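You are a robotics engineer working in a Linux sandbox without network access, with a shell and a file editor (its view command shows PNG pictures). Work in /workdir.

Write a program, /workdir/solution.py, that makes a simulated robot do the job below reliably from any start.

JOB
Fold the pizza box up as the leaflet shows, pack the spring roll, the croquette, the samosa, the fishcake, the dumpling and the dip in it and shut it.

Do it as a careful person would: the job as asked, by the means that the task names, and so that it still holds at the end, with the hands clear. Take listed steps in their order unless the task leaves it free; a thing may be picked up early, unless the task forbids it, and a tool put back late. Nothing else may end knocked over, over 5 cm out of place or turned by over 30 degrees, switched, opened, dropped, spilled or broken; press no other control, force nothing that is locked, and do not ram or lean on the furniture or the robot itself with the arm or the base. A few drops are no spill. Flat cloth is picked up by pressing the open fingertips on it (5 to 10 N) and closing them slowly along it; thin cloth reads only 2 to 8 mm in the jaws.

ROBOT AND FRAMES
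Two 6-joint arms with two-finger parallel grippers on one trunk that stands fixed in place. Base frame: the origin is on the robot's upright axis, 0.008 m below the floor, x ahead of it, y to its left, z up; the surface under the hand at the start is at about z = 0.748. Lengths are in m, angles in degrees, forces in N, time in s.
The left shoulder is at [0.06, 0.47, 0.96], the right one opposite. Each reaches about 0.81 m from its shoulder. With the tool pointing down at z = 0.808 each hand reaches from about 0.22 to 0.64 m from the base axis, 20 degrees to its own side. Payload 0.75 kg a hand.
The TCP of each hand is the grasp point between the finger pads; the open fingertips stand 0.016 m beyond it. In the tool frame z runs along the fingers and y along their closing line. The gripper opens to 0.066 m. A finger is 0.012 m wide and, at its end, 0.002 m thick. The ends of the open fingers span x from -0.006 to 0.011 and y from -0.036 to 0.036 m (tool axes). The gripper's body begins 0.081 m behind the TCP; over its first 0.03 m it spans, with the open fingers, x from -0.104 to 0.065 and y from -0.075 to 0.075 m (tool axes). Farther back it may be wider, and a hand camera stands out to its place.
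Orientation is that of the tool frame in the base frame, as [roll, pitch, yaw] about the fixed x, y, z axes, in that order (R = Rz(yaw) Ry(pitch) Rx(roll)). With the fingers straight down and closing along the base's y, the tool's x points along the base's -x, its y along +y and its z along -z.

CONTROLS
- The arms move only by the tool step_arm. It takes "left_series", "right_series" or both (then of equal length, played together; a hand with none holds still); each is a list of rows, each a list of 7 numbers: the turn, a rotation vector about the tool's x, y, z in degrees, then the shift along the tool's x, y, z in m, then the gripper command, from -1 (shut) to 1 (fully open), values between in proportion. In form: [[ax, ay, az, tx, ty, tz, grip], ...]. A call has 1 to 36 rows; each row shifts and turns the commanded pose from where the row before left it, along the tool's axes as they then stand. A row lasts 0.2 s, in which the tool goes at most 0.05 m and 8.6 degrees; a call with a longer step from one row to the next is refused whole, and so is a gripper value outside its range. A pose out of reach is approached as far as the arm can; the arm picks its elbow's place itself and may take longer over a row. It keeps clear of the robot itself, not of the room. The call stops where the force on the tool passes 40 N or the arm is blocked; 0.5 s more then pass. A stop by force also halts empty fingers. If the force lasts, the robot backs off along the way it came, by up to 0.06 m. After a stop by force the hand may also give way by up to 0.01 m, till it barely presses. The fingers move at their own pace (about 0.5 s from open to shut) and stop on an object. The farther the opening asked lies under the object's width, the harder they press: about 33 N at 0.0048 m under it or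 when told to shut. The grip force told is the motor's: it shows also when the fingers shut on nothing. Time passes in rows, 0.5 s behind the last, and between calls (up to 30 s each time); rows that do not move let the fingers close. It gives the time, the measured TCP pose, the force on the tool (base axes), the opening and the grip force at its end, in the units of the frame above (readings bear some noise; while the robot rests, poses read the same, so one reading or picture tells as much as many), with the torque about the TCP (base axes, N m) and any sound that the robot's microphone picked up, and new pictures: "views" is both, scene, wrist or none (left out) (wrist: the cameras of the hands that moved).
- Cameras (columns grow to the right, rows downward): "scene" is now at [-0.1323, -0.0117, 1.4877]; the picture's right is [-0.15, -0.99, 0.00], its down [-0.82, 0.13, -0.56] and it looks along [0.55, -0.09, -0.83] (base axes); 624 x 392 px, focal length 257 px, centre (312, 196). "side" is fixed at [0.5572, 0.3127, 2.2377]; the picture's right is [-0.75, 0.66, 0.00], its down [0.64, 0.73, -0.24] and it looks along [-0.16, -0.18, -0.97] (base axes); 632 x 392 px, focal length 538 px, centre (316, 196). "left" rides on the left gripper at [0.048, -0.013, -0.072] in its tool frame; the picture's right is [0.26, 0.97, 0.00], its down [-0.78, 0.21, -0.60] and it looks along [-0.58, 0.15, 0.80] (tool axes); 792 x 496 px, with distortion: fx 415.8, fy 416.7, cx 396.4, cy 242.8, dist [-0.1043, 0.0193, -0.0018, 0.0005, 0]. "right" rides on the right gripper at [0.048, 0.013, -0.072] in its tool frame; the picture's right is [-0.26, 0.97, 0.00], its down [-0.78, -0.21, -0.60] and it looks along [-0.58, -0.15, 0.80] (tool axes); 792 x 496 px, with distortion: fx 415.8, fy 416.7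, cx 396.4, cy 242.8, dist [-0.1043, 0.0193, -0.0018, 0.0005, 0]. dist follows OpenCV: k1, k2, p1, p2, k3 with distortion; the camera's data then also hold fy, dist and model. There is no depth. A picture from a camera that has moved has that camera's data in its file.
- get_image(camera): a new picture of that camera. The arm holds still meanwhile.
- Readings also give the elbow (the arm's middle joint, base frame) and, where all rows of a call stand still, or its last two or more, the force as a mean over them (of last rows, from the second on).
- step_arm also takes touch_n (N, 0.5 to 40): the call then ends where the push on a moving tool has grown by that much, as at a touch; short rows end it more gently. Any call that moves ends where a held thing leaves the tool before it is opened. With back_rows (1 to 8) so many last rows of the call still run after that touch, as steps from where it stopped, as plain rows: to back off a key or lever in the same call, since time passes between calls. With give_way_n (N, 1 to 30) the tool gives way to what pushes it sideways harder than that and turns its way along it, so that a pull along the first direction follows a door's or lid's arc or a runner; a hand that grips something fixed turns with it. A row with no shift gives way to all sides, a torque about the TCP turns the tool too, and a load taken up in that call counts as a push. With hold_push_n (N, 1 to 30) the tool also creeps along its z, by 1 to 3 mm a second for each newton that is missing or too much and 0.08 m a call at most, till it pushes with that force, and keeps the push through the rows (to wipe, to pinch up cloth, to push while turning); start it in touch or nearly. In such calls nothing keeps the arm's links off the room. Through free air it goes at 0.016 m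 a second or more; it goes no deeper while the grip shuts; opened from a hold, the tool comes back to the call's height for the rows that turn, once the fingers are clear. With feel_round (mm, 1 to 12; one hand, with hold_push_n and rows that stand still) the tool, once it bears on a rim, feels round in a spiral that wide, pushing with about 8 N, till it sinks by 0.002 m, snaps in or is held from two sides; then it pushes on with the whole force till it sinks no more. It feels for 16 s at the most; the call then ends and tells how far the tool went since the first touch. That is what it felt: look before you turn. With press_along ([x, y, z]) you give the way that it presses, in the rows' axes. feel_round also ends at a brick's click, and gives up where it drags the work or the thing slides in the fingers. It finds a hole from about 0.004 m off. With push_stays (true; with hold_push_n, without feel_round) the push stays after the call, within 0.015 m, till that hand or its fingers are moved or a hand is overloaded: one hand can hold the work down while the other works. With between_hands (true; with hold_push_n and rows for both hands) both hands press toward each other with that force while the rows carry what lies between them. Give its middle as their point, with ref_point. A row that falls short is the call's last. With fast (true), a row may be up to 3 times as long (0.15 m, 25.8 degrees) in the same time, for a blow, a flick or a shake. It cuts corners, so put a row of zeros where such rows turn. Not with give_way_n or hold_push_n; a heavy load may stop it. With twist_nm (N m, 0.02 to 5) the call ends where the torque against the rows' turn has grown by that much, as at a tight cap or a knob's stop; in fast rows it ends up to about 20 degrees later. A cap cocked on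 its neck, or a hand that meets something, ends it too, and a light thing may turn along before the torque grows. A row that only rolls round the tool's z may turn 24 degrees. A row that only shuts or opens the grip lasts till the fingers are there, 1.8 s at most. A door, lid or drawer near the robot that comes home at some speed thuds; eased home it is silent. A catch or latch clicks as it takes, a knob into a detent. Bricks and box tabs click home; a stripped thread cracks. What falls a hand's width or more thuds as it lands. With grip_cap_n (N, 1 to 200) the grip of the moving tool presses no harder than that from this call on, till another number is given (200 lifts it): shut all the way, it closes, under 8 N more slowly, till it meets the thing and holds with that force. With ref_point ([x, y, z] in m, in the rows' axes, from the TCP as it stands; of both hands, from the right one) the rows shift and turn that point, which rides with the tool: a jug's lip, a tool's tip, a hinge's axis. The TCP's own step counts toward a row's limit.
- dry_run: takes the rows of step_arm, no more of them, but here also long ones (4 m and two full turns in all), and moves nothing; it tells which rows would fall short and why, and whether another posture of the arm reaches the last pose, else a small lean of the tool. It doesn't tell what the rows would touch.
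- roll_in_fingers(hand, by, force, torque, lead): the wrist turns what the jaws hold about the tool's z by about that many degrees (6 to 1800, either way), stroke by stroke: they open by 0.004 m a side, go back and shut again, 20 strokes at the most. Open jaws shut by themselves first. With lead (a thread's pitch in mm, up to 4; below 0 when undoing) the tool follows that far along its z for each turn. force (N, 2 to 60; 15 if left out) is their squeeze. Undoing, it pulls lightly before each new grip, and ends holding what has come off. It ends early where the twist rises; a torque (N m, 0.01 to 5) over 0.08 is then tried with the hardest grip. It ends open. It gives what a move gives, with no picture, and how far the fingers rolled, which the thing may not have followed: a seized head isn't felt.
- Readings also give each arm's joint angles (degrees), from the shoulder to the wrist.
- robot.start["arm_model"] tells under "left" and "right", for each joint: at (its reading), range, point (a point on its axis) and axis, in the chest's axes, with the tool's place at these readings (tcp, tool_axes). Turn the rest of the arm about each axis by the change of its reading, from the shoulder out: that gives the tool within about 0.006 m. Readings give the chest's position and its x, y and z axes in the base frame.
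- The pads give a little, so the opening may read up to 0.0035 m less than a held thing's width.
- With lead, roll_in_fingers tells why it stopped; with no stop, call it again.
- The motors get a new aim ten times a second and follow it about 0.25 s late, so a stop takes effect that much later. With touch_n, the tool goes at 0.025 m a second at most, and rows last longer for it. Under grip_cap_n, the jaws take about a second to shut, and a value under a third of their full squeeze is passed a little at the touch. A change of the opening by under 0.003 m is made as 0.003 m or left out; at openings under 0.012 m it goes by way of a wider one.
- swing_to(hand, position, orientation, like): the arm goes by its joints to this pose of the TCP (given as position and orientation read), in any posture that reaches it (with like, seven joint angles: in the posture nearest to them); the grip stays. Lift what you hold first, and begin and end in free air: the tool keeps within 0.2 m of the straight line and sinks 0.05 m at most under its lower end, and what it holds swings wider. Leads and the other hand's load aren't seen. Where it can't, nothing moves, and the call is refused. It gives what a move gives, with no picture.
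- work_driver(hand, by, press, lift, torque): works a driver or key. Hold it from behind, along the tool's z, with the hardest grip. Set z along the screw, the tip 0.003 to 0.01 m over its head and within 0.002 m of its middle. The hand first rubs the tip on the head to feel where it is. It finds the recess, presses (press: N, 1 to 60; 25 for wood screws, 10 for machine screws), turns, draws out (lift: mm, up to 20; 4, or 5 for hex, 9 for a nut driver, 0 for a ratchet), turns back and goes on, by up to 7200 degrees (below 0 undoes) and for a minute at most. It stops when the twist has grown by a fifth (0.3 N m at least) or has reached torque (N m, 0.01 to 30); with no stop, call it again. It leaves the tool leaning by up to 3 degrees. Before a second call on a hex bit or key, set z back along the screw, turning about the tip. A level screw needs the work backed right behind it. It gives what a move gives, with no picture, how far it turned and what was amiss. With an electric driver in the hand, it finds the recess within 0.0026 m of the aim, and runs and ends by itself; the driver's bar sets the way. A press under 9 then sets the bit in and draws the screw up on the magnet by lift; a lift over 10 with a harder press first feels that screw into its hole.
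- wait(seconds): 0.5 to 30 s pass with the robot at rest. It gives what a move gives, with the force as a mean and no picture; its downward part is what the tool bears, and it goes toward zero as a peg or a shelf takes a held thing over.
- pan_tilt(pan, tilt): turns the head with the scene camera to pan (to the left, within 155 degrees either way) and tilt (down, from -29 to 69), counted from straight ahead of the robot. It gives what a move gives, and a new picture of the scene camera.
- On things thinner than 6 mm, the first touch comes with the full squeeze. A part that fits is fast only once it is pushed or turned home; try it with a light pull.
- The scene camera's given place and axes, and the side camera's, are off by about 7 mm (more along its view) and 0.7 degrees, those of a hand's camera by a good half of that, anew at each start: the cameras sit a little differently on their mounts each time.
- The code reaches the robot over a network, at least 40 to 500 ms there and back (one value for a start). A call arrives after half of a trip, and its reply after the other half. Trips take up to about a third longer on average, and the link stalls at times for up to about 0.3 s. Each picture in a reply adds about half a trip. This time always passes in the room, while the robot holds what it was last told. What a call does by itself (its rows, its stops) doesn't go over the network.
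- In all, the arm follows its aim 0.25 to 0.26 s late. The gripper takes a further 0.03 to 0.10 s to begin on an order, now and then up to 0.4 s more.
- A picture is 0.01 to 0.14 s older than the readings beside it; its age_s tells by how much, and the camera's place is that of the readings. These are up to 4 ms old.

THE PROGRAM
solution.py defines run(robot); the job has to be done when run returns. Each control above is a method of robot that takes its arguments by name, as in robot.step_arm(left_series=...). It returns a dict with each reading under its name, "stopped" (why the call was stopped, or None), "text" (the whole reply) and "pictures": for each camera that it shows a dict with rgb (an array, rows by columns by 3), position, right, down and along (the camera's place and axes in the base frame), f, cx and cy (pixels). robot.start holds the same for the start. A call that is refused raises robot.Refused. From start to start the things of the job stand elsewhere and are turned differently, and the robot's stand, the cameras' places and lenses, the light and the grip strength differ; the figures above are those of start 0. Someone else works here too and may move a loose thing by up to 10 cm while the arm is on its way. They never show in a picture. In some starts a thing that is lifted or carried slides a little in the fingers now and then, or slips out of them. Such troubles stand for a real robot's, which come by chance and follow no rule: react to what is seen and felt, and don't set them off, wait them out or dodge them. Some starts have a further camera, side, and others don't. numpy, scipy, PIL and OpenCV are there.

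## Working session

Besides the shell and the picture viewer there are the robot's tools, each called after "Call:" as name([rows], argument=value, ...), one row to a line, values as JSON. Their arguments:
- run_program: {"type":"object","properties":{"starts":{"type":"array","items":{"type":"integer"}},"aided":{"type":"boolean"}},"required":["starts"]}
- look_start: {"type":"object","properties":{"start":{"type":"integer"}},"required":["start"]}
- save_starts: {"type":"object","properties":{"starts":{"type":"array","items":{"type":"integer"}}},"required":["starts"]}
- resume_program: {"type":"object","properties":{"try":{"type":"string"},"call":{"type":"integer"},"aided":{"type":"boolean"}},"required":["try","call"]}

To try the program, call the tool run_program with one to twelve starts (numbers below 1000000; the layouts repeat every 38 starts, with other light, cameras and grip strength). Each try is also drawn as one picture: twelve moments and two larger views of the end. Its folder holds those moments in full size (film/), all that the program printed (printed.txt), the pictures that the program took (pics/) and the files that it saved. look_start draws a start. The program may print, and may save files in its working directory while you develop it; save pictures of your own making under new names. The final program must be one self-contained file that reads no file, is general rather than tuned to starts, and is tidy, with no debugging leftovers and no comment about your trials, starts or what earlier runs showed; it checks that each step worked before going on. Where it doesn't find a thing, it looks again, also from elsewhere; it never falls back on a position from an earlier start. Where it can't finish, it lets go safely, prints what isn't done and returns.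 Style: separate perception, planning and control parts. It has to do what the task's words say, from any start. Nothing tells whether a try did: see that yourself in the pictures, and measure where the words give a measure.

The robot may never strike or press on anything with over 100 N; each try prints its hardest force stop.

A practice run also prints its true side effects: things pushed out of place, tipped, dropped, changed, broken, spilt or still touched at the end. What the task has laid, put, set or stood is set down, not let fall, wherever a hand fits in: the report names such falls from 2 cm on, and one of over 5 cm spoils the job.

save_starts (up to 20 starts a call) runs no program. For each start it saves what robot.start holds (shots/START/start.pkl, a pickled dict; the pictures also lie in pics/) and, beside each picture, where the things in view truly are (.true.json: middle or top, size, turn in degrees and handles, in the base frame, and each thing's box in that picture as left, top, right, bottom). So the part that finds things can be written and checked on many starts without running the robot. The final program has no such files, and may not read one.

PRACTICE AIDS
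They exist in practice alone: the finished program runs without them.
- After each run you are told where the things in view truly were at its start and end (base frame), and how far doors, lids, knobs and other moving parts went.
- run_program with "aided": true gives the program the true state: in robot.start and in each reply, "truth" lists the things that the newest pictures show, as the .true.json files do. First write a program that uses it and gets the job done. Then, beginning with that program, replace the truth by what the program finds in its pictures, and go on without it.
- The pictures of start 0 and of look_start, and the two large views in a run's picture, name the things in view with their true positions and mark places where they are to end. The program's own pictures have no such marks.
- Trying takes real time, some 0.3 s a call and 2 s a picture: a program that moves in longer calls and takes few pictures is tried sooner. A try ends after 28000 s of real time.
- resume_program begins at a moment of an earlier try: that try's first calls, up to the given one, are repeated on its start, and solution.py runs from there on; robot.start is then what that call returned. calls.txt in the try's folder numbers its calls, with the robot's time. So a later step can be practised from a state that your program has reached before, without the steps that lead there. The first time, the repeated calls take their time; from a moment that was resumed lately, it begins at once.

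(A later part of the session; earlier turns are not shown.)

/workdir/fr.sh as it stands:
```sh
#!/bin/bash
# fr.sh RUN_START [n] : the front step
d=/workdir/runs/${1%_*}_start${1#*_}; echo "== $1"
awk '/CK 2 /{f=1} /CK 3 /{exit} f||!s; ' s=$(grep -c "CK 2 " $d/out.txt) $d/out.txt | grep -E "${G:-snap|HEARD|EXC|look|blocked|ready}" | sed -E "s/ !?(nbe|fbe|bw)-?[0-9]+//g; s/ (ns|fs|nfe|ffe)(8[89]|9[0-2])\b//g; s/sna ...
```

```bash
cd /workdir && ls && wc -l src/*.py && ./fr.sh 095_329 1,140
```

```text
__pycache__
calls.py
dev
fr.sh
mk.sh
mont.py
old
out.sh
ov.sh
pics
runs
seg.sh
shots
solution.py
src
st.sh
start0
summ.py
   168 src/a_geom.py
   256 src/b_model.py
   534 src/c_see.py
   516 src/d_plan.py
   102 src/d_zfood.py
   224 src/e_arm.py
   235 src/f_bench.py
   230 src/g_fold.py
    76 src/h_lid.py
   119 src/i_food.py
   106 src/j_shut.py
    36 src/y_run.py
    97 src/z_dev.py
  2699 total
== 095_329
[615] look 43
[626] look 44
[626] ready r[-0.068,0] l[ns,-0.04,0,1] l[0.068,0] l[0,90]
[643] look 45
[647] look 46
[697] look 47 fw=55 wt=5 iw=95
[704] look 48
[710] look 49
[726] look 50 ns=82 fs=80
[731] look 51
[742] look 52
[742] ready r[-0.068,0] l[ns,-0.04,0,1] l[0.068,0] l[0,90]
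[760] look 53
[807] look 54 fw=55 wt=8 iw=93
[814] look 55
[820] look 56
[831] look 57
[831] ready r[-0.068,0] l[ns,-0.04,0,1] l[0.068,0] l[0,90]
[848] look 58
[855] EXC ('the fingers do not get down beside the front wall')
[870] look 59 fw=52 wt=30 iw=74
[875] look 60
[890] look 61 ns=82 fs=80
[895] look 62
[906] look 63
[906] ready r[-0.068,0] l[ns,-0.04,0,1] l[0.068,0] l[0,90]
[924] look 64
[929] blocked settle 2 3
[931] EXC ('the fingers do not get down beside the front wall')
[946] look 65 fw=51 wt=47 iw=58
[952] look 66
[963] look 67
[963] ready r[-0.068,0] l[ns,-0.04,0,1] l[0.068,0] l[0,90]
[981] look 68
[989] EXC ('the fingers do not get down beside the front wall')
[1004] look 69 fw=49 wt=74 iw=32
[1009] look 70
[1023] look 71 ns=82 fs=80
[1028] look 72
[1040] look 73
[1040] ready r[-0.068,0] l[ns,-0.04,0,1] l[0.068,0] l[0,90]
[1058] look 74
[1069] EXC ('the fingers do not get down beside the front wall')
[1083] look 75 fw=49 wt=75 iw=29
[1089] look 76
[1100] look 77
[1100] ready r[-0.068,0] l[ns,-0.04,0,1] l[0.068,0] l[0,90]
[1120] look 78
[1128] EXC ('the fingers do not get down beside the front wall')
[1143] look 79 fw=48 wt=71 iw=35
[1148] look 80
[1159] look 81
[1159] ready r[-0.068,0] l[ns,-0.04,0,1] l[0.068,0] l[0,90]
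[1178] look 82
[1184] EXC ('the fingers do not get down beside the front wall')
```

```bash
cd /workdir && cat src/g_fold.py
```

```text
# ===========================================================================
# Control: folding the tray
# ===========================================================================

def attempts(is_done, complaint, count=3):
    """Counts off attempts till the work is done."""
    for attempt in range(count):
        if is_done():
            return
        yield attempt
    if not is_done():
        raise Setback(complaint)


def bends(bench, name, wanted):
    """Counts off attempts till a crease keeps the wanted angle; after repeated ones a little less will do."""
    for allowance in 0, 0, 3:
        if bench.box.angles[name] > wanted - allowance:
            return
        yield allowance
    if bench.box.angles[name] < wanted - 10:
        raise Setback(f"the {name} does not stay folded")


def pry_once(bench, way):
    """One fingertip pins the card by the crease; the other presses on the panel's edge and lifts it as the hand leans."""
    arm, name = bench.arms[way.side], way.pose.args[0]
    angle, crease = bench.box.angles[name], Box(bench.box.frame).crease(name, 0)
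    span = PANELS[name].width * np.cos(np.radians(angle)) + CARD / 2 * np.sin(np.radians(angle))
    inside = min(0.062 - span, 0.015 if angle < 20 else FULL_GAP)
    pose, pin = partial(way.pose, bench.box), arm.finger_toward(-crease[:3, 0])
    leans = np.arange(24, 40, 2)
    ease = bench.planner.ease(way.side, pose(inside, -PRESS_DEPTH, leans, 0.056), FULL_GAP, bench.planner.things())
    squeeze, push = (7, -12 * Z) if name in EARS else (14, -17 * Z - 3 * crease[:3, 0])
    push *= max(0.85 ** arm.stops, 0.6)  # an arm that has run into its force limit presses less

    def lean_to(lean, width, **options):
        """As the panel rises the card slips under the pin, so the hand goes out to meet the crease."""
        slip = np.interp(lean, (12, 32), (0, 0.012 * (name in SIDES)))
        arm.move(*[pose(inside - slip, arm.fingertip(pin)[2] - crease[2, 3], lean, width)] * 3, degrees=2.5, finger=pin, **options)

    bench.doubt = {name: (max(angle - 15, 0), angle + 50)}
    lean = -5.5 if angle < 12 else -1
    arm.move(pose(inside, 0.05, lean, FULL_GAP), pose(inside, 0.0135, lean, FULL_GAP), gap=FULL_GAP)
    arm.settle()
    if angle < 12:  # the outer fingertip has to lie as low as it can, so it feels for the table first
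        arm.move(pose(inside, 0.005, lean, FULL_GAP), metres=0.005)
        arm.stay(push=-6 * Z, finger=-pin)
        table, lean = arm.fingertip(-pin)[2], 0
        arm.move(*[pose(inside, table + CARD - crease[2, 3], lean, FULL_GAP)] * 3, degrees=3, push=push, finger=pin)
        for wanted in 0.0012, -0.0003:
            lean -= np.degrees((arm.fingertip(-pin)[2] - table - wanted) / FULL_GAP)
            lean_to(lean, FULL_GAP)
    else:
        arm.move(pose(inside, CARD / 2, lean, FULL_GAP), metres=0.005)
        arm.press(push, pin)
    lean_to(lean, FULL_GAP - 0.005, gap=FULL_GAP - 0.016, squeeze=squeeze)
    st=lambda:'[%d g%.1f f%.0f F%d]'%(lean,arm.gap*1e3,bench.rig.reply[arm.side+'_finger_force'],bench.rig.reply[arm.side+'_wrist_force'][2]) #DBG
    s=st() #DBG
    for lean in np.linspace(lean, max(leans[ease > 0], default=22), 6)[1:]:
        lean_to(lean, arm.gap - 0.001, gap=max(arm.gap - 0.01, inside + 0.014), squeeze=squeeze,
                push=push * np.interp(lean, (13, 30), (1, 0.65)))
        s+=st() #DBG
    bench.rig.wait(10)
    dbg(s); snap(arm.side) #DBG
    lean_to(lean, arm.gap, push=-5 * Z)
    lean_to(lean, FULL_GAP, gap=FULL_GAP)
    arm.move(*[shift(z=0.004) @ arm.aim] * 2, push=0)
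    arm.move(pose(inside, 0.06, 0, FULL_GAP), bench.box.frame @ way.keys[0])
    bench.look(arm)


def pry_up(bench, side):
    """Lifts a side off the table; each time its crease keeps a little more of the bend."""
    for _ in attempts(lambda: side in standing_sides(bench.box), f"the {side} would not come up", 10):
        ear = max(carried_by([side]) - {side}, key=bench.box.angles.get)
        if bench.box.angles[side] > 7:
            task = pry_task(side)
        else:
            task = ear_root_task(ear) if bench.box.angles[ear] > 12 else ear_lift_task(side)
        pry_once(bench, bench.get_ready(task)[0])


def overfold(arm, pose, start, top, seconds):
    """Card springs back, so a crease is held well beyond square for a while."""
    arm.move(*pose(np.linspace(start, top, int((top - start) / 6) + 2)), degrees=8)
    if arm.gap < EMPTY_GAP:
        raise Setback("the card slipped out of the jaws")
    arm.rig.wait(seconds)
    snap(arm.side,'scene',OTHER[arm.side]) #DBG
    arm.move(*pose(np.linspace(top, 93, 10)), degrees=8)
    arm.let_go(0.03)
    arm.back_off(0.045)


def fold_sides(bench):
    for name in bench.planner.sides_in_order():
        for _ in bends(bench, name, 72):
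            pry_up(bench, name)
            way, = bench.get_ready(side_fold_task(name))
            arm = bench.arms[way.side]
            bench.doubt = {name: (20, 110)}
            bench.grip_side(way, SIDE_GRIP)
            overfold(arm, partial(way.pose, bench.box, radius=SIDE_GRIP), 90, OVERFOLD[name], 20)
            bench.expect(dict.fromkeys(carried_by([name]), 0) | {name: 85})
            bench.look(arm)


def twist(bench, way, name, box, seconds):
    """Grips an upright panel from above and turns it about its crease, which then lies as in the given box."""
    arm, angle = bench.arms[way.side], bench.box.angles[name]
    aside = shift(*place(way.pose(bench.box, angle)) - place(way.pose(box, angle)))
    arm.move(*aside @ way.pose(box, angle, back=[0.04, 0]), gap=way.gap)
    arm.settle()
    arm.grip_card()
    overfold(arm, partial(way.pose, box), angle, OVERFOLD[name], seconds)
    bench.expect({name: 90})
    bench.look(arm)


def fold_ears(bench):
    for name in EARS:
        side = PANELS[name].parent
        for _ in bends(bench, name, 84 if "back" in name else 75):
            way, _ = bench.get_ready(ear_task(name, *rounded_angles(bench.box, [name])))
            bench.doubt = {side: (74, 96), name: (0, 130)}
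            twist(bench, way, name, bench.box.folded({side: 90}), 20)


def roll_front_over(bench, wedge):
    """Shut fingers lift the front; opened, one curls it over the ears while the other stands the wall up."""
    arm, pose = bench.arms[wedge.side], partial(wedge.pose, bench.box)
    bench.slip_under(arm, pose([-0.222, -0.207], 0.005, [32, 38]), 0.4, -3.2)
    snap('right') #DBG
    arm.move(*pose([-0.192, -0.175, -0.15], [0.022, 0.043, 0.063], 40), metres=0.008)
    snap('right') #DBG
    arm.move(pose(-0.15, 0.063, 43, -0.026), gap=0.052, metres=0.012)
    arm.move(*pose([-0.119, -0.092, -0.071, -0.069], [0.075, 0.076, 0.069, 0.049], 43, -0.026), metres=0.006)
    snap('right') #DBG
    curl = inverse(bench.box.frame) @ arm.aim
    bench.expect({"front wall": 90, "wall top": 68, "inner wall": 12})
    bench.release_hold()
    bench.glance(bench.arms[OTHER[wedge.side]])
    if not is_near(bench.box.frame @ curl, arm.aim, 0.008):
        arm.move(bench.box.frame @ curl, metres=0.004)
        bench.glance(bench.arms[OTHER[wedge.side]])


def pinch_front(bench, pinch):
    """The hand pinches the inner wall ever lower against the front wall, and so also feels where that stands."""
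    arm, helper, box = bench.arms[pinch.side], bench.arms[OTHER[pinch.side]], bench.box

    def astride(gap, z, lean=0):
        return pinch.pose(box, -HALF_LENGTH - 0.002, z, lean, gap / 2)

    def sink_to(pose, **options):
        arm.move(*[pose] * 3, metres=0.008, finger=0, **options)
        snap('left') #DBG
        if arm.is_held_up(0.009):
            raise Setback("the fingers do not get down beside the front wall")

    bench.travel(arm, box.frame @ pinch.keys[0], pinch.gap)
    arm.settle()
    arm.move(pinch.pose(box, WALL_TOP_EDGE, 0.052, 0), metres=0.008)
    sink_to(pinch.pose(box, WALL_TOP_EDGE, 0.036, 0), push=-6 * Z)
    for gap, z in (0.04, 0.034), (0.035, 0.025), (0.031, 0.014), (0.029, 0.007), (0.022, 0.007):
        sink_to(astride(gap, z), gap=gap, squeeze=FULL_SQUEEZE if z < 0.01 else 15, push=-5 * Z * (z > 0.02))
    helper.back_off(0.09)
    for _ in attempts(lambda: arm.gap < 0.0093, "the inner wall does not come up to the front wall", 6):
        # Rocking lets the inner wall rise as its tabs scrape over the floor.
        arm.move(astride(0.016, 0.009, 6), *[astride(0.011, 0.009)] * 4, degrees=1.5, gap=0)
        snap('left') #DBG
    thickness = arm.gap
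    if thickness < 2 * CARD:
        raise Setback("the inner wall slipped out of the jaws")
    # Stroke by stroke the fingers work the inner wall down, so that the tabs sink into their slots.
    for _ in range(5):
        if not bench.rig.clicks:
            arm.stay(gap=thickness + 0.003, push=0)
            arm.move(*[astride(0.011, 0.01, 4)] * 2)
            snap('left') #DBG
            arm.stay(4, gap=0)
            snap('left') #DBG
            arm.move(astride(0.011, 0.01, -4), degrees=1.5, push=-12 * Z)
            snap('left') #DBG
            arm.stay(6, gap=thickness - 0.0005)
            snap('left') #DBG
    bench.expect(dict.fromkeys(FRONT, 90))
    bench.rest(helper)
    _, face, _ = apply(inverse(box.frame), arm.fingertip(arm.finger_toward(-box.frame[:3, 1])))[0]
    bench.world.update_box(bench.box.placed(box.frame @ shift(y=face + HALF_LENGTH + 0.001)))
    arm.let_go(FULL_GAP)
    arm.move(pinch.pose(bench.box, -0.085, 0.1, 0), metres=0.012)
    snap('left') #DBG


def press_tabs_in(bench, way):
    arm, pose = bench.arms[way.side], partial(way.pose, bench.box, lean=0)
    bench.travel(arm, bench.box.frame @ way.keys[0], 0)
    for aside, newtons in (0, 20), (0.003, 24), (-0.003, 24):
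        arm.move(pose(WALL_TOP_EDGE + aside, 0.061))
        arm.settle()
        arm.move(pose(WALL_TOP_EDGE + aside, 0.054), metres=0.004)
        arm.press(-12 * Z)
        arm.stay(5, push=-newtons * Z)
        snap('left') #DBG
        arm.stay(4, push=0)
        arm.move(pose(WALL_TOP_EDGE + aside, 0.085))
        if bench.rig.clicks:
            return


def fold_front(bench):
    """The front is locked once its tabs have been heard to click."""
    for _ in attempts(lambda: bench.rig.clicks, "the tabs of the front wall do not click in"):
        wedge, _, pinch, press = bench.get_ready(front_task())
        bench.doubt = dict.fromkeys(FRONT, (0, 90))
        roll_front_over(bench, wedge)
        pinch_front(bench, pinch)
        if not bench.rig.clicks:
            bench.look(bench.arms[pinch.side])
        if bench.box.angles["front wall"] > 75:
            bench.doubt = dict.fromkeys(FRONT, (0, 90))
            press_tabs_in(bench, press)
        if not bench.rig.clicks:
            bench.stand_back(bench.arms[pinch.side])
    bench.expect(dict.fromkeys(SIDES + EARS[:2] + FRONT, 90))
    bench.doubt = {}
```

```bash
cd /workdir && cat src/d_plan.py
```

```text
# ===========================================================================
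# Planning: hand poses against the box
# ===========================================================================
# A spin of 1 or -1 picks one of the two ways round that the hand can take the same grip.

def pry_pose(name, along, skew, spin, box, inside, height, lean, gap):
    """One fingertip stands so far inside a crease; the other reaches out over the panel and is raised by the lean."""
    return (Box(box.frame).crease(name, 0) @ shift(-inside, along, height) @ turn(-Y, lean) @ turn(Z, skew) @ shift(gap / 2)
            @ axes(-Z, spin * Y))


def grip_pose(name, along, pitch, spin, box, angle, radius, back=0.0):
    """The jaws lie on both faces of a panel folded by the angle; the fingers point at the crease, less the pitch.

    Where a wing is folded far, the hand leans away from the lid to leave the inner finger room.
    """
    lean = np.interp(angle, (120, 165), (0, -18 * np.sign(along) * (name in WINGS)))
    return box.crease(name, angle) @ shift(radius, along) @ turn(X, lean) @ turn(Z, pitch) @ shift(back) @ axes(-X, spin * Y)


def poke_pose(x, roll, box, y, z, lean, offset=0.0):
    """The hand leans toward the front about a point of the box frame; the jaws' middle lies the offset behind it."""
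    return box.frame @ shift(x, y, z) @ turn(X, lean) @ shift(y=offset) @ turn(Z, roll) @ DOWN


def lid_point(wall, lid, reach):
    """y and z, in the box frame, of a point on the lid's outer face at a distance from its crease."""
    return place(BLANK.folded({"back wall": wall}).crease("lid", lid) @ shift(reach, 0, -CARD))[..., 1:].T


SIGHT = 18  # degrees off the fingers' direction at which a hand's camera has its clearest view


def viewpoint(target, heading, tilt, distance):
    """Hand pose from which its camera looks at the target."""
    return (shift(*target) @ turn(Z, heading) @ turn(-Y, tilt + SIGHT) @ shift(z=distance) @ turn(Y, SIGHT) @ DOWN
            @ shift(*-place(CAMERA_MOUNT["left"]) * (1, 0, 1)))


def rest_poses(side, target):
    """Hand poses out of the other arm's way, with the target in sight."""
    spots = SHOULDER[side] + np.array([(0.23, -0.04, 0.08), (0.21, -0.04, 0.17), (0.16, 0.13, 0.17)]) * (1, SIGN[side], 1)
    x, y, z = (target - spots - 0.09 * Z).T
    heading, tilt = np.degrees([np.arctan2(y, x), np.arctan2(np.hypot(x, y), -z)])
    return flat_pose(*spots.T, heading) @ turn(-Y, np.clip(tilt - SIGHT, 0, 35)) @ DOWN


def survey_poses(side, variant):
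    spots = {"left": [(0.36, 0.19, -8, 25), (0.3, 0.2, 0, 0), (0.34, 0.28, 60, 0), (0.3, 0.42, 0, 0), (0.34, 0.45, -90, 0)],
             "right": [(0.26, -0.16, 0, 0), (0.29, -0.35, 40, 0), (0.39, -0.36, 90, 0)]}
    x, y, yaw, tilt = np.transpose(spots[side])
    return flat_pose(x, y, 1.04 + 0.012 * variant, yaw + 6 * variant) @ turn(-Y, tilt) @ DOWN


# ===========================================================================
# Planning: the ways in which each piece of work can be done
# ===========================================================================
# A task is a list of options. An option is a tuple of ways that are all needed, the working hand's first.

BLANK = Box(SAME)
TRAY = BLANK.folded(dict.fromkeys(SIDES + EARS + FRONT, 90))
OVERFOLD = dict.fromkeys(SIDES, 141) | dict.fromkeys(EARS, 160) | dict.fromkeys(WINGS, 172)
SIDE_GRIP = 0.019  # how near to a side's crease the fingertips have to be for the jaws to bend it
PRESS_DEPTH = 0.02  # how far below the fingertips the command of a pressing hand lies


class Way:
    """One hand's part in a task.

    It has a pose function and, in the box frame, key poses (the first in free air), points that the card sweeps,
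    and points that need the table under them.
    A hand that holds the box still does so at the second key pose, pressing down with some newtons.
    """

    def __init__(self, side, pose, keys, gap, cost=0.0, sweep=(), footing=(), press=0):
        self.side, self.pose, self.keys, self.gap, self.cost, self.press = side, pose, np.array(keys), gap, cost, press
        self.sweep, self.footing = np.reshape(sweep, (-1, 3)), np.reshape(footing, (-1, 3))


def sweep_of(box, name, angles):
    """Points that the card passes through as a crease is folded."""
    return np.vstack([apply(box.folded({name: np.array(angles)}).panel_frame(part), at_height(PANELS[part].outline, 0))
                      .reshape(-1, 3) for part in carried_by([name])])


def side_by_side(works, holds):
    """Those pairs of a working and a holding way whose hands keep clear of each other."""
    def apart(work, hold):
        spans = hand_balls(work.keys, work.gap)[:, :, None] - hand_balls(hold.keys[1], hold.gap)
        return (np.linalg.norm(spans, axis=-1) - HAND_BALLS[:, 3] - HAND_BALLS[:, 3:]).min()

    return [(work, hold) for work, hold in product(works, holds) if work.side != hold.side and apart(work, hold) > 0.015]


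@cache
def pry_task(name, alongs=(0, -0.04, 0.04, -0.07, 0.07), skew=0):
    options = []
    for side, along, spin in product(HANDS, alongs, (1, -1)):
        pose = partial(pry_pose, name, along, skew, spin)
        keys = [pose(BLANK, *key, FULL_GAP) for key in
                ((-0.02, 0.095, -8), (0.012, 0.05, -5), (0.012, -0.008, -5), (0.012, -PRESS_DEPTH, 0), (0.012, -PRESS_DEPTH, 30))]
        pin = place(pose(BLANK, 0.012, 0, 0, 0))
        options.append((Way(side, pose, keys, FULL_GAP, 2 * abs(along), sweep_of(BLANK, name, [30]), pin),))
    return options


def ear_root_task(ear):
    """Ways to pry a side up at the root of an ear, whose raised edge gives the finger a better hold.

    The hand stands askew, so that its other finger keeps out of the slit beside the ear.
    """
    side = PANELS[ear].parent
    end = PANELS[ear].crease[:3, 0] @ PANELS[side].crease[:3, 1]
    return pry_task(side, (0.1 * end,), 9 * end)


@cache
def ear_lift_task(side):
    return [lift + pry for ear in EARS if PANELS[ear].parent == side
            for lift, pry in product(pry_task(ear, (0,)), ear_root_task(ear))]


@cache
def side_fold_task(name):
    options = []
    for side, along, pitch, spin in product(HANDS, (0, -0.05, 0.05), (0, -20, 20), (1, -1)):
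        pose = partial(grip_pose, name, along, pitch, spin)
        keys = [*shift(0.015 * SIGN[name.split()[0]]) @ pose(BLANK, 90, [0.075, SIDE_GRIP]),
                *pose(BLANK, [85, 110, OVERFOLD[name]], SIDE_GRIP)]
        options.append((Way(side, pose, keys, FULL_GAP, abs(along) + abs(pitch) / 200),))
    return options


@cache
def carry_ways(name):
    ways = []
    for side, along, pitch, spin in product(HANDS, (0, -0.05, 0.05), (0, -30, 30), (1, -1)):
        pose = partial(grip_pose, name, along, pitch, spin)
        ways.append(Way(side, pose, pose(BLANK, 88, 0.025, [0.055, 0]), 0.045, abs(along) + abs(pitch) / 300))
    return ways


@cache
def pin_ways():
    """Ways to hold the blank still by pressing on a part that lies flat."""
    ways = []
    for side, y, lean in (("right", -0.125, 50), ("right", -0.135, 30), ("right", -0.19, 45), ("right", -0.2, 25),
                          ("left", 0.2, -25), ("left", 0.3, 0)):
        for x, roll in product((-0.07, 0, 0.07), (0, 90, 180, 270)):
            pose = partial(poke_pose, x, roll, y=y, lean=lean)
            ways.append(Way(side, pose, pose(BLANK, z=[0.05, CARD, -0.01]), 0.0, footing=(x, y, 0), press=8))
    return ways


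def twist_ways(box, name, start, sides, radius, height, slants):
    """Ways to grip an upright panel from above, at a height over the middle of its crease, and turn it."""
    up = PANELS[name].crease[:3, 1] @ PANELS[PANELS[name].parent].crease[:3, 0]
    ways = []
    for side, (rank, slant), spin in product(sides, enumerate(slants), (1, -1)):
        pose = partial(grip_pose, name, up * height, up * (90 - slant), spin, radius=radius)
        keys = [pose(box, start, back=0.045), *pose(box, np.linspace(start, OVERFOLD[name], 7))]
        ways.append(Way(side, pose, keys, 0.035 if name in WINGS else 0.045, rank / 20))
    return ways


@cache
def ear_task(name, start=0):
    return side_by_side(twist_ways(TRAY, name, start, HANDS, 0.04, 0.005, [0]), pin_ways())


def poke_ways(side, xs, rolls, keys, gap, sweep=(), footing=()):
    poses = [partial(poke_pose, x, roll) for x, roll in product(xs, rolls)]
    return [Way(side, pose, [pose(BLANK, *key) for key in keys], gap, 2 * abs(pose.args[0] - xs[0]), sweep, footing)
            for pose in poses]


@cache
def slide_ways():
    keys = [(0.07, 0.07, 0), (0.07, -0.008, 0)]
    return [way for side in HANDS
            for way in poke_ways(side, (0, -0.04, 0.04), (0, 180), keys, FULL_GAP, footing=(-0.04, 0.1, 0))]


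STANDING = 50  # the angle from which a side can be gripped from above


def standing_sides(box):
    return [name for name in SIDES if box.angles[name] > STANDING]


def moving_ways(box):
    """Ways to take the box by a side, clear of the lid; while no side stands, to press on the blank."""
    lid = [solid for name, solid in zip(PANELS, box.placed(SAME).solids) if name in carried_by(["lid"])]
    return [way for name in standing_sides(box) for way in carry_ways(name)
            if min((solid.distance(hand_balls(way.keys, way.gap)) - HAND_BALLS[:, 3]).min() for solid in lid) > 0.01
            ] or slide_ways()


def hold_ways(side, name, ys, pitches, press):
    """Ways to hold the tray down by a side, the hand leaning toward the front by the pitch."""
    ways, s = [], SIGN[name.split()[0]]
    for y, pitch, spin in product(ys, pitches, (1, -1)):
        pose = partial(grip_pose, name, y * s, -pitch * s, spin)
        keys = [*pose(BLANK, 90, 0.03, [0.08, 0]), pose(BLANK, 90, 0.015)]
        ways.append(Way(side, pose, keys, 0.04, abs(y - ys[0]) + abs(pitch - pitches[0]) / 200,
                        footing=(s * HALF_WIDTH, y, 0), press=press))
    return ways


WALL_TOP_EDGE = -0.1003  # y of the crease above the inner wall


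@cache
def front_task():
    """The right hand rolls the front over while the left one holds the tray; then that one pinches and presses it home."""
    options = []
    for name, roll in zip(SIDES, (0, 180)):
        x = 0.068 * SIGN[name.split()[0]]
        wedges = poke_ways("right", [x], [roll], [(-0.228, 0.06, 30), (-0.222, 0.005, 32), (-0.207, 0.005, 38),
                                                  (-0.069, 0.045, 43, -0.026)], 0.0)
        pinches = poke_ways("left", [-x], [roll], [(WALL_TOP_EDGE, 0.085, 0), (-0.103, 0.006, 0)], 0.062)
        presses = poke_ways("left", (0, -0.04, 0.04), (90, 270), [(WALL_TOP_EDGE, 0.1, 0), (WALL_TOP_EDGE, 0.03, 0)], 0.0)
        options += product(wedges, hold_ways("left", name, (0.04, 0), (0, -20, -35), 12), pinches, presses)
    return options


@cache
def tray_ways():
    return [way for name in SIDES for way in hold_ways("right", name, [-0.05], (35, 25, 45), 15)]


def lid_at(box, wall, lid):
    return box.folded({"back wall": wall, "lid": lid})


def behind_lid(wall, lid, flap):
    """y, z and lean of shut fingers that get under the lid's edge, stand it up and go down behind it."""
    edge = PANELS["lid"].width + PANELS["lid flap"].width * max(np.cos(np.radians(flap)), 0)
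    totals = np.linspace(max(wall + lid - 8, 2), max(wall + lid - 8, 93), 10)
    y, z = lid_point(wall, totals - wall, np.linspace(edge - 0.016, 0.185, 10))
    leans = np.interp(totals, (0, 25), (-42, -60))
    crease_y, crease_z = lid_point(wall, 90, 0)
    return [(y[0] + 0.04, max(z[0] + 0.02, 0.07), leans[0]), *zip(y, z, leans),
            (crease_y - 0.003, crease_z + 0.06, -60), (crease_y + 0.022, 0.035, -55), (0.185, 0.005, -48)]


BACK_WALL_PUSH = [(0.138, 0.005, -48), (0.137, 0.02, -48), (0.123, 0.032, -48), (0.11, 0.036, -48)]


def back_wall_ways(wall, lid, flap, xs=(0, -0.05, 0.05), more_keys=()):
    keys = [*behind_lid(wall, lid, flap), *BACK_WALL_PUSH, *more_keys]
    return poke_ways("left", xs, (0, 180), keys[:1] + keys[1:11:3] + keys[11:], 0.0,
                     sweep_of(TRAY.folded({"back wall": wall, "lid flap": flap}), "lid", np.linspace(lid, 90 - wall, 8)))


@cache
def back_wall_task(wall=0, lid=0, flap=0):
    return list(product(back_wall_ways(wall, lid, flap), tray_ways()))


@cache
def wing_task(name, wall=35, lid=5, start=0):
    return list(product(twist_ways(lid_at(TRAY, wall, lid), name, start, ["left"], 0.037, 0.054, (15, 10, 5, 0, -10)),
                        tray_ways()))


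FLAP_FOLD = [(18, 22, 90), (18, 22, 125), (18, 22, 90), (25, 33, 78)]  # angles of back wall, lid and flap


@cache
def flap_task(wall=35, lid=5, flap=0):
    wall, lid, flap = np.transpose([(wall, lid, flap)] * 2 + FLAP_FOLD + FLAP_FOLD[-1:])
    works = []
    for along, pitch, spin in product((0, -0.04, 0.04), (0, -15, 15), (1, -1)):
        pose = partial(grip_pose, "lid flap", along, pitch, spin, radius=0.025)
        keys = pose(lid_at(TRAY, wall, lid), flap, back=np.r_[0.045, np.zeros(len(flap) - 2), 0.045])
        works.append(Way("left", pose, keys, 0.05, 2 * abs(along) + abs(pitch) / 150))
    return list(product(works, tray_ways()))


LID_PUSH = [(0.123, 0.034, -70), (0.11, 0.036, -68), (0.11, 0.036, -36), (0.11, 0.036, -34)]  # the lower of the open fingers
BOX_STOP = [(-0.135, 0.1, 50), (-0.122, 0.042, 50), (-0.112, 0.042, 50)]
FLAP_TUCK = [(58, 25, 0.062), (74, 25, 0.062), (75, 32, 0.036), (83.5, 33, 0.03), (84, 15, 0.032), (84.5, 15, 0.06)]
LID_HOME = (90, 20, 0.06)


def tuck_key(lid, lean, gap, reach=0.172):
    """One fingertip lies on the lid, at that angle, near its edge; the other hangs over the edge, before the flap."""
    return *lid_point(90, lid, reach), lean, -gap / 2


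@cache
def closing_task(wall=30, lid=5, flap=75):
    """The left hand pushes the lid over from behind while the right one stops the box and then tucks the flap in."""
    pushes = back_wall_ways(wall, lid, flap, [0], [(*key, -FULL_GAP / 2) for key in LID_PUSH])
    tucks = [tuck_key(*key) for key in (*FLAP_TUCK, LID_HOME)]
    return list(product(pushes, poke_ways("right", [0], (0, 180), BOX_STOP + tucks, 0.0)))


@cache
def lid_press_task():
    return [(way,) for way in poke_ways("right", [0], (0, 180), [tuck_key(*FLAP_TUCK[0]), tuck_key(*LID_HOME)], FULL_GAP)]


@cache
def reach_task(slot):
    """The right hand, which can get at the foods, gets to a place in the box."""
    poses = [flat_pose(*slot, [0.08, 0.01], yaw) @ turn(-Y, 25) @ DOWN for yaw in (60, 90, 120)]
    return [(Way("right", None, keys, 0.05),) for keys in poses]


def folds_left(box):
    """The folding tasks that the box still needs, in their order."""
    needs = [(task(name), name, angle) for name in SIDES
             for task, angle in ((ear_lift_task, 7), (pry_task, STANDING), (side_fold_task, 68))]
    needs += [(ear_task(name), name, 60) for name in EARS]
    needs += [(front_task(), "front wall", 70), (back_wall_task(), "lid", 15)]
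    needs += [(wing_task(name), name, 60) for name in WINGS] + [(flap_task(), "lid flap", 60)]
    return [task for task, name, angle in needs if box.angles[name] < angle]


# ===========================================================================
# Planning: choosing ways, places for the box and routes for the arms
# ===========================================================================

def joint_margin(q):
    return np.minimum(q - JOINT_LOW, JOINT_HIGH - q).min(-1)


def joint_line(start, goal):
    return np.linspace(start, goal, int(np.max(abs(goal - start) / (3.5, 3.5, 5, 6, 6, 6))) + 2)[1:]


EASILY, BARELY = 0.12, -0.15  # merits that will do: as a rule, and where there is no better place


class Planner:
    """Rates poses by their ease: 1 with room to spare, 0 at the limit of the joints or of the free space."""

    def __init__(self, world, calibration):
        self.world, self.calibration = world, calibration

    def things(self):
        """What stands on the table besides the box, each with the distance to keep from it."""
        world = self.world
        return [(LEAFLET.at(world.leaflet), 0.015), (BOARD.at(world.board), 0.004)] + [
            (FOOD_SOLIDS[name].at(frame), 0.006) for name, frame in world.foods.items()]

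    @staticmethod
    def clearance(balls, things):
        """How much room an arm has to spare; its upper arm may come near the robot's body."""
        lower = len(BALL_RADII) - len(LINK_SHARES)
        spare = [(solid.distance(balls) - BALL_RADII).min(-1) - margin for solid, margin in things]
        spare += [(solid.distance(balls) - BALL_RADII)[..., :lower].min(-1) - 0.016 for solid in ROBOT_BODY]
        return np.min(spare, axis=0)

    def ease(self, side, poses, gap, things):
        q = joints_for(side, poses)
        balls = arm_balls(side, q, gap)
        lowest = (balls[..., 2] - BALL_RADII)[..., 2 * len(FINGER_BALLS):].min(-1)
        room = np.minimum(self.clearance(balls, things), lowest - np.minimum(self.world.table_height, poses[..., 2, 3]))
        return np.minimum(np.minimum(joint_margin(q - self.calibration.offsets[side]) / 10, 1), room / 0.02)

    def on_map(self, layer, points):
        return map_coordinates(self.world.table_map[layer], np.moveaxis(TABLE_GRID.cells(points), -1, 0), order=1, cval=-1)

    def card_room(self, points):
        """How far the card is from touching something."""
        solids = [*ROBOT_BODY, LEAFLET.at(self.world.leaflet), BOARD.at(self.world.board @ shift(z=0.02))]
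        return np.min([solid.distance(points).min(-1) for solid in solids], axis=0)

    def way_ease(self, way, frames):
        poses = frames[:, None] @ way.keys
        q = joints_for(way.side, poses)
        # The wrist must not come straight between two key poses either.
        least_bend = np.minimum(q[:, 1:, 4], q[:, :-1, 4]) * np.cos(np.radians(np.diff(q[..., 3]) / 2))
        margins = np.hstack([joint_margin(q - self.calibration.offsets[way.side]), least_bend - JOINT_LOW[4]])
        ease = np.minimum(margins.min(1) / 10, 1)
        ease[abs(np.diff(q, axis=1)).max((1, 2)) > 170] = -1
        able = ease > BARELY
        if able.any():
            poses = poses[able]
            limits = [self.ease(way.side, poses, way.gap, self.things()).min(1)]
            limits += list((self.on_map(0, apply(frames[able], way.footing)).T - 0.006) / 0.02)
            if len(way.sweep):
                limits.append((self.card_room(apply(frames[able], way.sweep)) - 0.004) / 0.015)
            ease[able] = np.min(limits, axis=0)
        return ease

    def rate(self, task, frames):
        """The merit of each option with the box at each frame; it is negative where the option can't be done."""
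        eases = {way: self.way_ease(way, frames) for way in set().union(*task)}
        return np.array([np.min([eases[way] for way in option], axis=0) * (1 - sum(way.cost for way in option))
                         for option in task])

    def choose(self, task, held=None, least=EASILY):
        """The best option with the box where it is, if possible one that keeps the held way; None without any."""
        merits = self.rate(task, self.world.box.frame[None])[:, 0]
        best = np.argmax(merits + [held in option and merit > 0.2 for option, merit in zip(task, merits)])
        return task[best] if merits[best] > least else None

    def sides_in_order(self):
        """The side that is begun or easier to get at comes first; the far one if the blank has to be moved anyway."""
        def readiness(name):
            merits = [self.rate(task(name), box.frame[None]).max() for task in (ear_lift_task, pry_task)]
            return box.angles[name] // 7 + max(min(merits), EASILY + 0.01 * (name == "far side"))

        box = self.world.box
        return sorted(SIDES, key=readiness, reverse=True)

    def box_room(self, frames):
        """How much room the box has to spare at each frame, both to other things and on the table."""
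        box = self.world.box.placed(SAME)
        rim = np.flatnonzero(RIM_PARTS < len(PANELS))[::4]
        outline = np.vstack([moved(box.frames[RIM_PARTS[rim]], RIM_POINTS[rim]), sweep_of(box, "floor", [0])])
        outline = apply(frames, outline[(abs(outline[:, 0]) > 0.09) | (abs(outline[:, 1]) > 0.1)])
        floor = apply(frames, at_height(0.8 * PANELS["floor"].outline, 0))
        return np.min([self.card_room(outline) - 0.012, self.on_map(1, outline).min(-1) - 0.012,
                       self.on_map(0, floor).min(-1), self.on_map(0, moved(frames, box.centre_of_mass)) - 0.05], axis=0)

    def place_scores(self, tasks, frames, least):
        """A place has to serve the first task, and is the better the more of the following ones it serves too."""
        room, scores = self.box_room(frames), 0
        merit = np.where(room > 0, 0.5 + room / 0.02, -1)
        for rank, task in enumerate(tasks):
            able = merit > least
            if able.any():
                merit[able] = np.minimum(merit[able], self.rate(task, frames[able]).max(0))
            scores += np.where(merit > least, np.minimum(merit, 0.7) * (1 if rank else 3), 0 if rank else -np.inf)
        return scores

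    def good_places(self, tasks, spacing, least):
        """Steps in x, y and yaw to places for the tasks, the best and nearest first."""
        now = self.world.box.frame
        yaws = np.arange(-48, 49, spacing * 640) if standing_sides(self.world.box) else yaw_of(now)
        x, y, yaw = np.reshape(np.meshgrid(np.arange(0.25, 0.6, spacing), np.arange(-0.1, 0.45, 0.0125), yaws), (3, -1))
        frames = flat_pose(x, y, now[2, 3], yaw)
        steps = np.column_stack([x - now[0, 3], y - now[1, 3], yaw - yaw_of(now)])
        scores = -2 * np.hypot(steps[:, 0], steps[:, 1]) - abs(steps[:, 2]) / 200
        scores += np.concatenate([self.place_scores(tasks, frames[i:i + 1000], least) for i in range(0, len(frames), 1000)])
        return steps[np.argsort(-scores)[:min(np.isfinite(scores).sum(), 100)]]

    def find_move(self, tasks):
        """The way to move the box to a good place for the tasks, and its frames on the way; it stays if there is none."""
        now, ways = self.world.box.frame, moving_ways(self.world.box)
        even = np.linspace(0, 1, 11)
        early, late = np.minimum(2 * even, 1), np.maximum(2 * even - 1, 0)
        timings = [(even, even, even), *product((late, early), (early, late), (even, early, late))]
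        for spacing, least in (0.0125, EASILY), (0.00625, BARELY):
            for step, timing in product(self.good_places(tasks, spacing, least + 0.1), timings):
                dx, dy, turned = step[:, None] * timing
                path = shift(dx, dy) @ now @ turn(Z, turned)
                room = self.box_room(path)
                if room.min() > min(room[0], -0.002) - 0.002:
                    merits = self.rate([(way,) for way in ways], path).min(1)
                    if merits.max() > least:
                        return ways[merits.argmax()], path
        return None, now[None]

    def route(self, side, start, goal, gap, other_balls):
        """Joint angles from start to goal that keep the arm clear of everything."""
        table = Solid(np.array([[0, 0, 1, -self.world.table_height]]))
        things = [(solid, 0) for solid in [table, *self.world.box.solids, *[solid for solid, _ in self.things()]]]

        def room(q):
            balls = arm_balls(side, q, gap)
            spans = cdist(balls.reshape(-1, 3), other_balls).reshape(*balls.shape[:-1], -1)
            return np.minimum(self.clearance(balls, things), ((spans - BALL_RADII).min(-1) - BALL_RADII).min(-1))

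        ends = np.array([start, goal])
        end_room = room(ends).min()
        if room(joint_line(start, goal)).min() > min(0.03, end_room - 0.001):
            return joint_line(start, goal)
        hands = forward(side, ends)
        away = shift(*0.1 * unit((place(hands) - place(self.world.box.frame)) * (1, 1, 0)).T)
        raised = [*shift(z=[0.03, 0.07, 0.12, 0.2, 0.3])[:, None] @ hands, *shift(z=[0.02, 0.2])[:, None] @ away @ hands,
                  hands @ shift(z=-0.07)]
        raised = joints_for(side, np.concatenate(raised))
        drawn_in = [np.r_[q[0], bend, q[3:]] for q in ends for bend in ((-20, 90), (-10, 60), (-25, 120))]
        nodes = np.vstack([ends, raised[joint_margin(raised) > 0], drawn_in])
        costs, least = np.zeros((2, len(nodes), len(nodes)))
        for i, j in combinations(range(len(nodes)), 2):
            rooms = room(joint_line(nodes[i], nodes[j]))
            costs[i, j] = np.sum(1 + (np.maximum(0.04 - rooms, 0) / 0.012) ** 4)
            least[i, j] = least[j, i] = rooms.min()
        _, toward_goal = shortest_path(costs, directed=False, indices=1, return_predecessors=True)
        path, node = [], 0
        while node != 1:
            if least[node, toward_goal[node]] < min(0.004, end_room) - 0.003:
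                raise Setback(f"the {side} arm has no free route")
            path += list(joint_line(nodes[node], nodes[toward_goal[node]]))
            node = toward_goal[node]
        return path

    def rest_pose(self, side):
        poses = rest_poses(side, place(self.world.box.frame))
        things = self.things() + [(solid, 0.01) for solid in self.world.box.solids]
        return poses[np.minimum(self.ease(side, poses, FULL_GAP, things), 0.5).argmax()]

    def viewpoints(self, side, targets, distance, tilts=(-15, 5, 25)):
        """Joint angles at which a hand's camera looks at one of the targets from free space."""
        heading, tilt = np.reshape(np.meshgrid(np.arange(0, 360, 30), tilts), (2, -1))
        poses = np.concatenate([viewpoint(target, heading, tilt, distance) for target in targets])
        things = self.things() + [(solid, 0.02) for solid in self.world.box.solids]
        return joints_for(side, poses[self.ease(side, poses, FULL_GAP, things) > 0.9])


def most_varied(stances, taken, count):
    """Picks joint angles that differ as much as can be from those taken and from each other."""
    picked = []
    while len(picked) < min(count, len(stances)):
        weights = np.array([1.5, 1.5, 1, 1.5, 1.5, 0.5])
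        picked.append(stances[cdist(stances * weights, (taken + picked) * weights).min(1).argmax()])
    return picked
```

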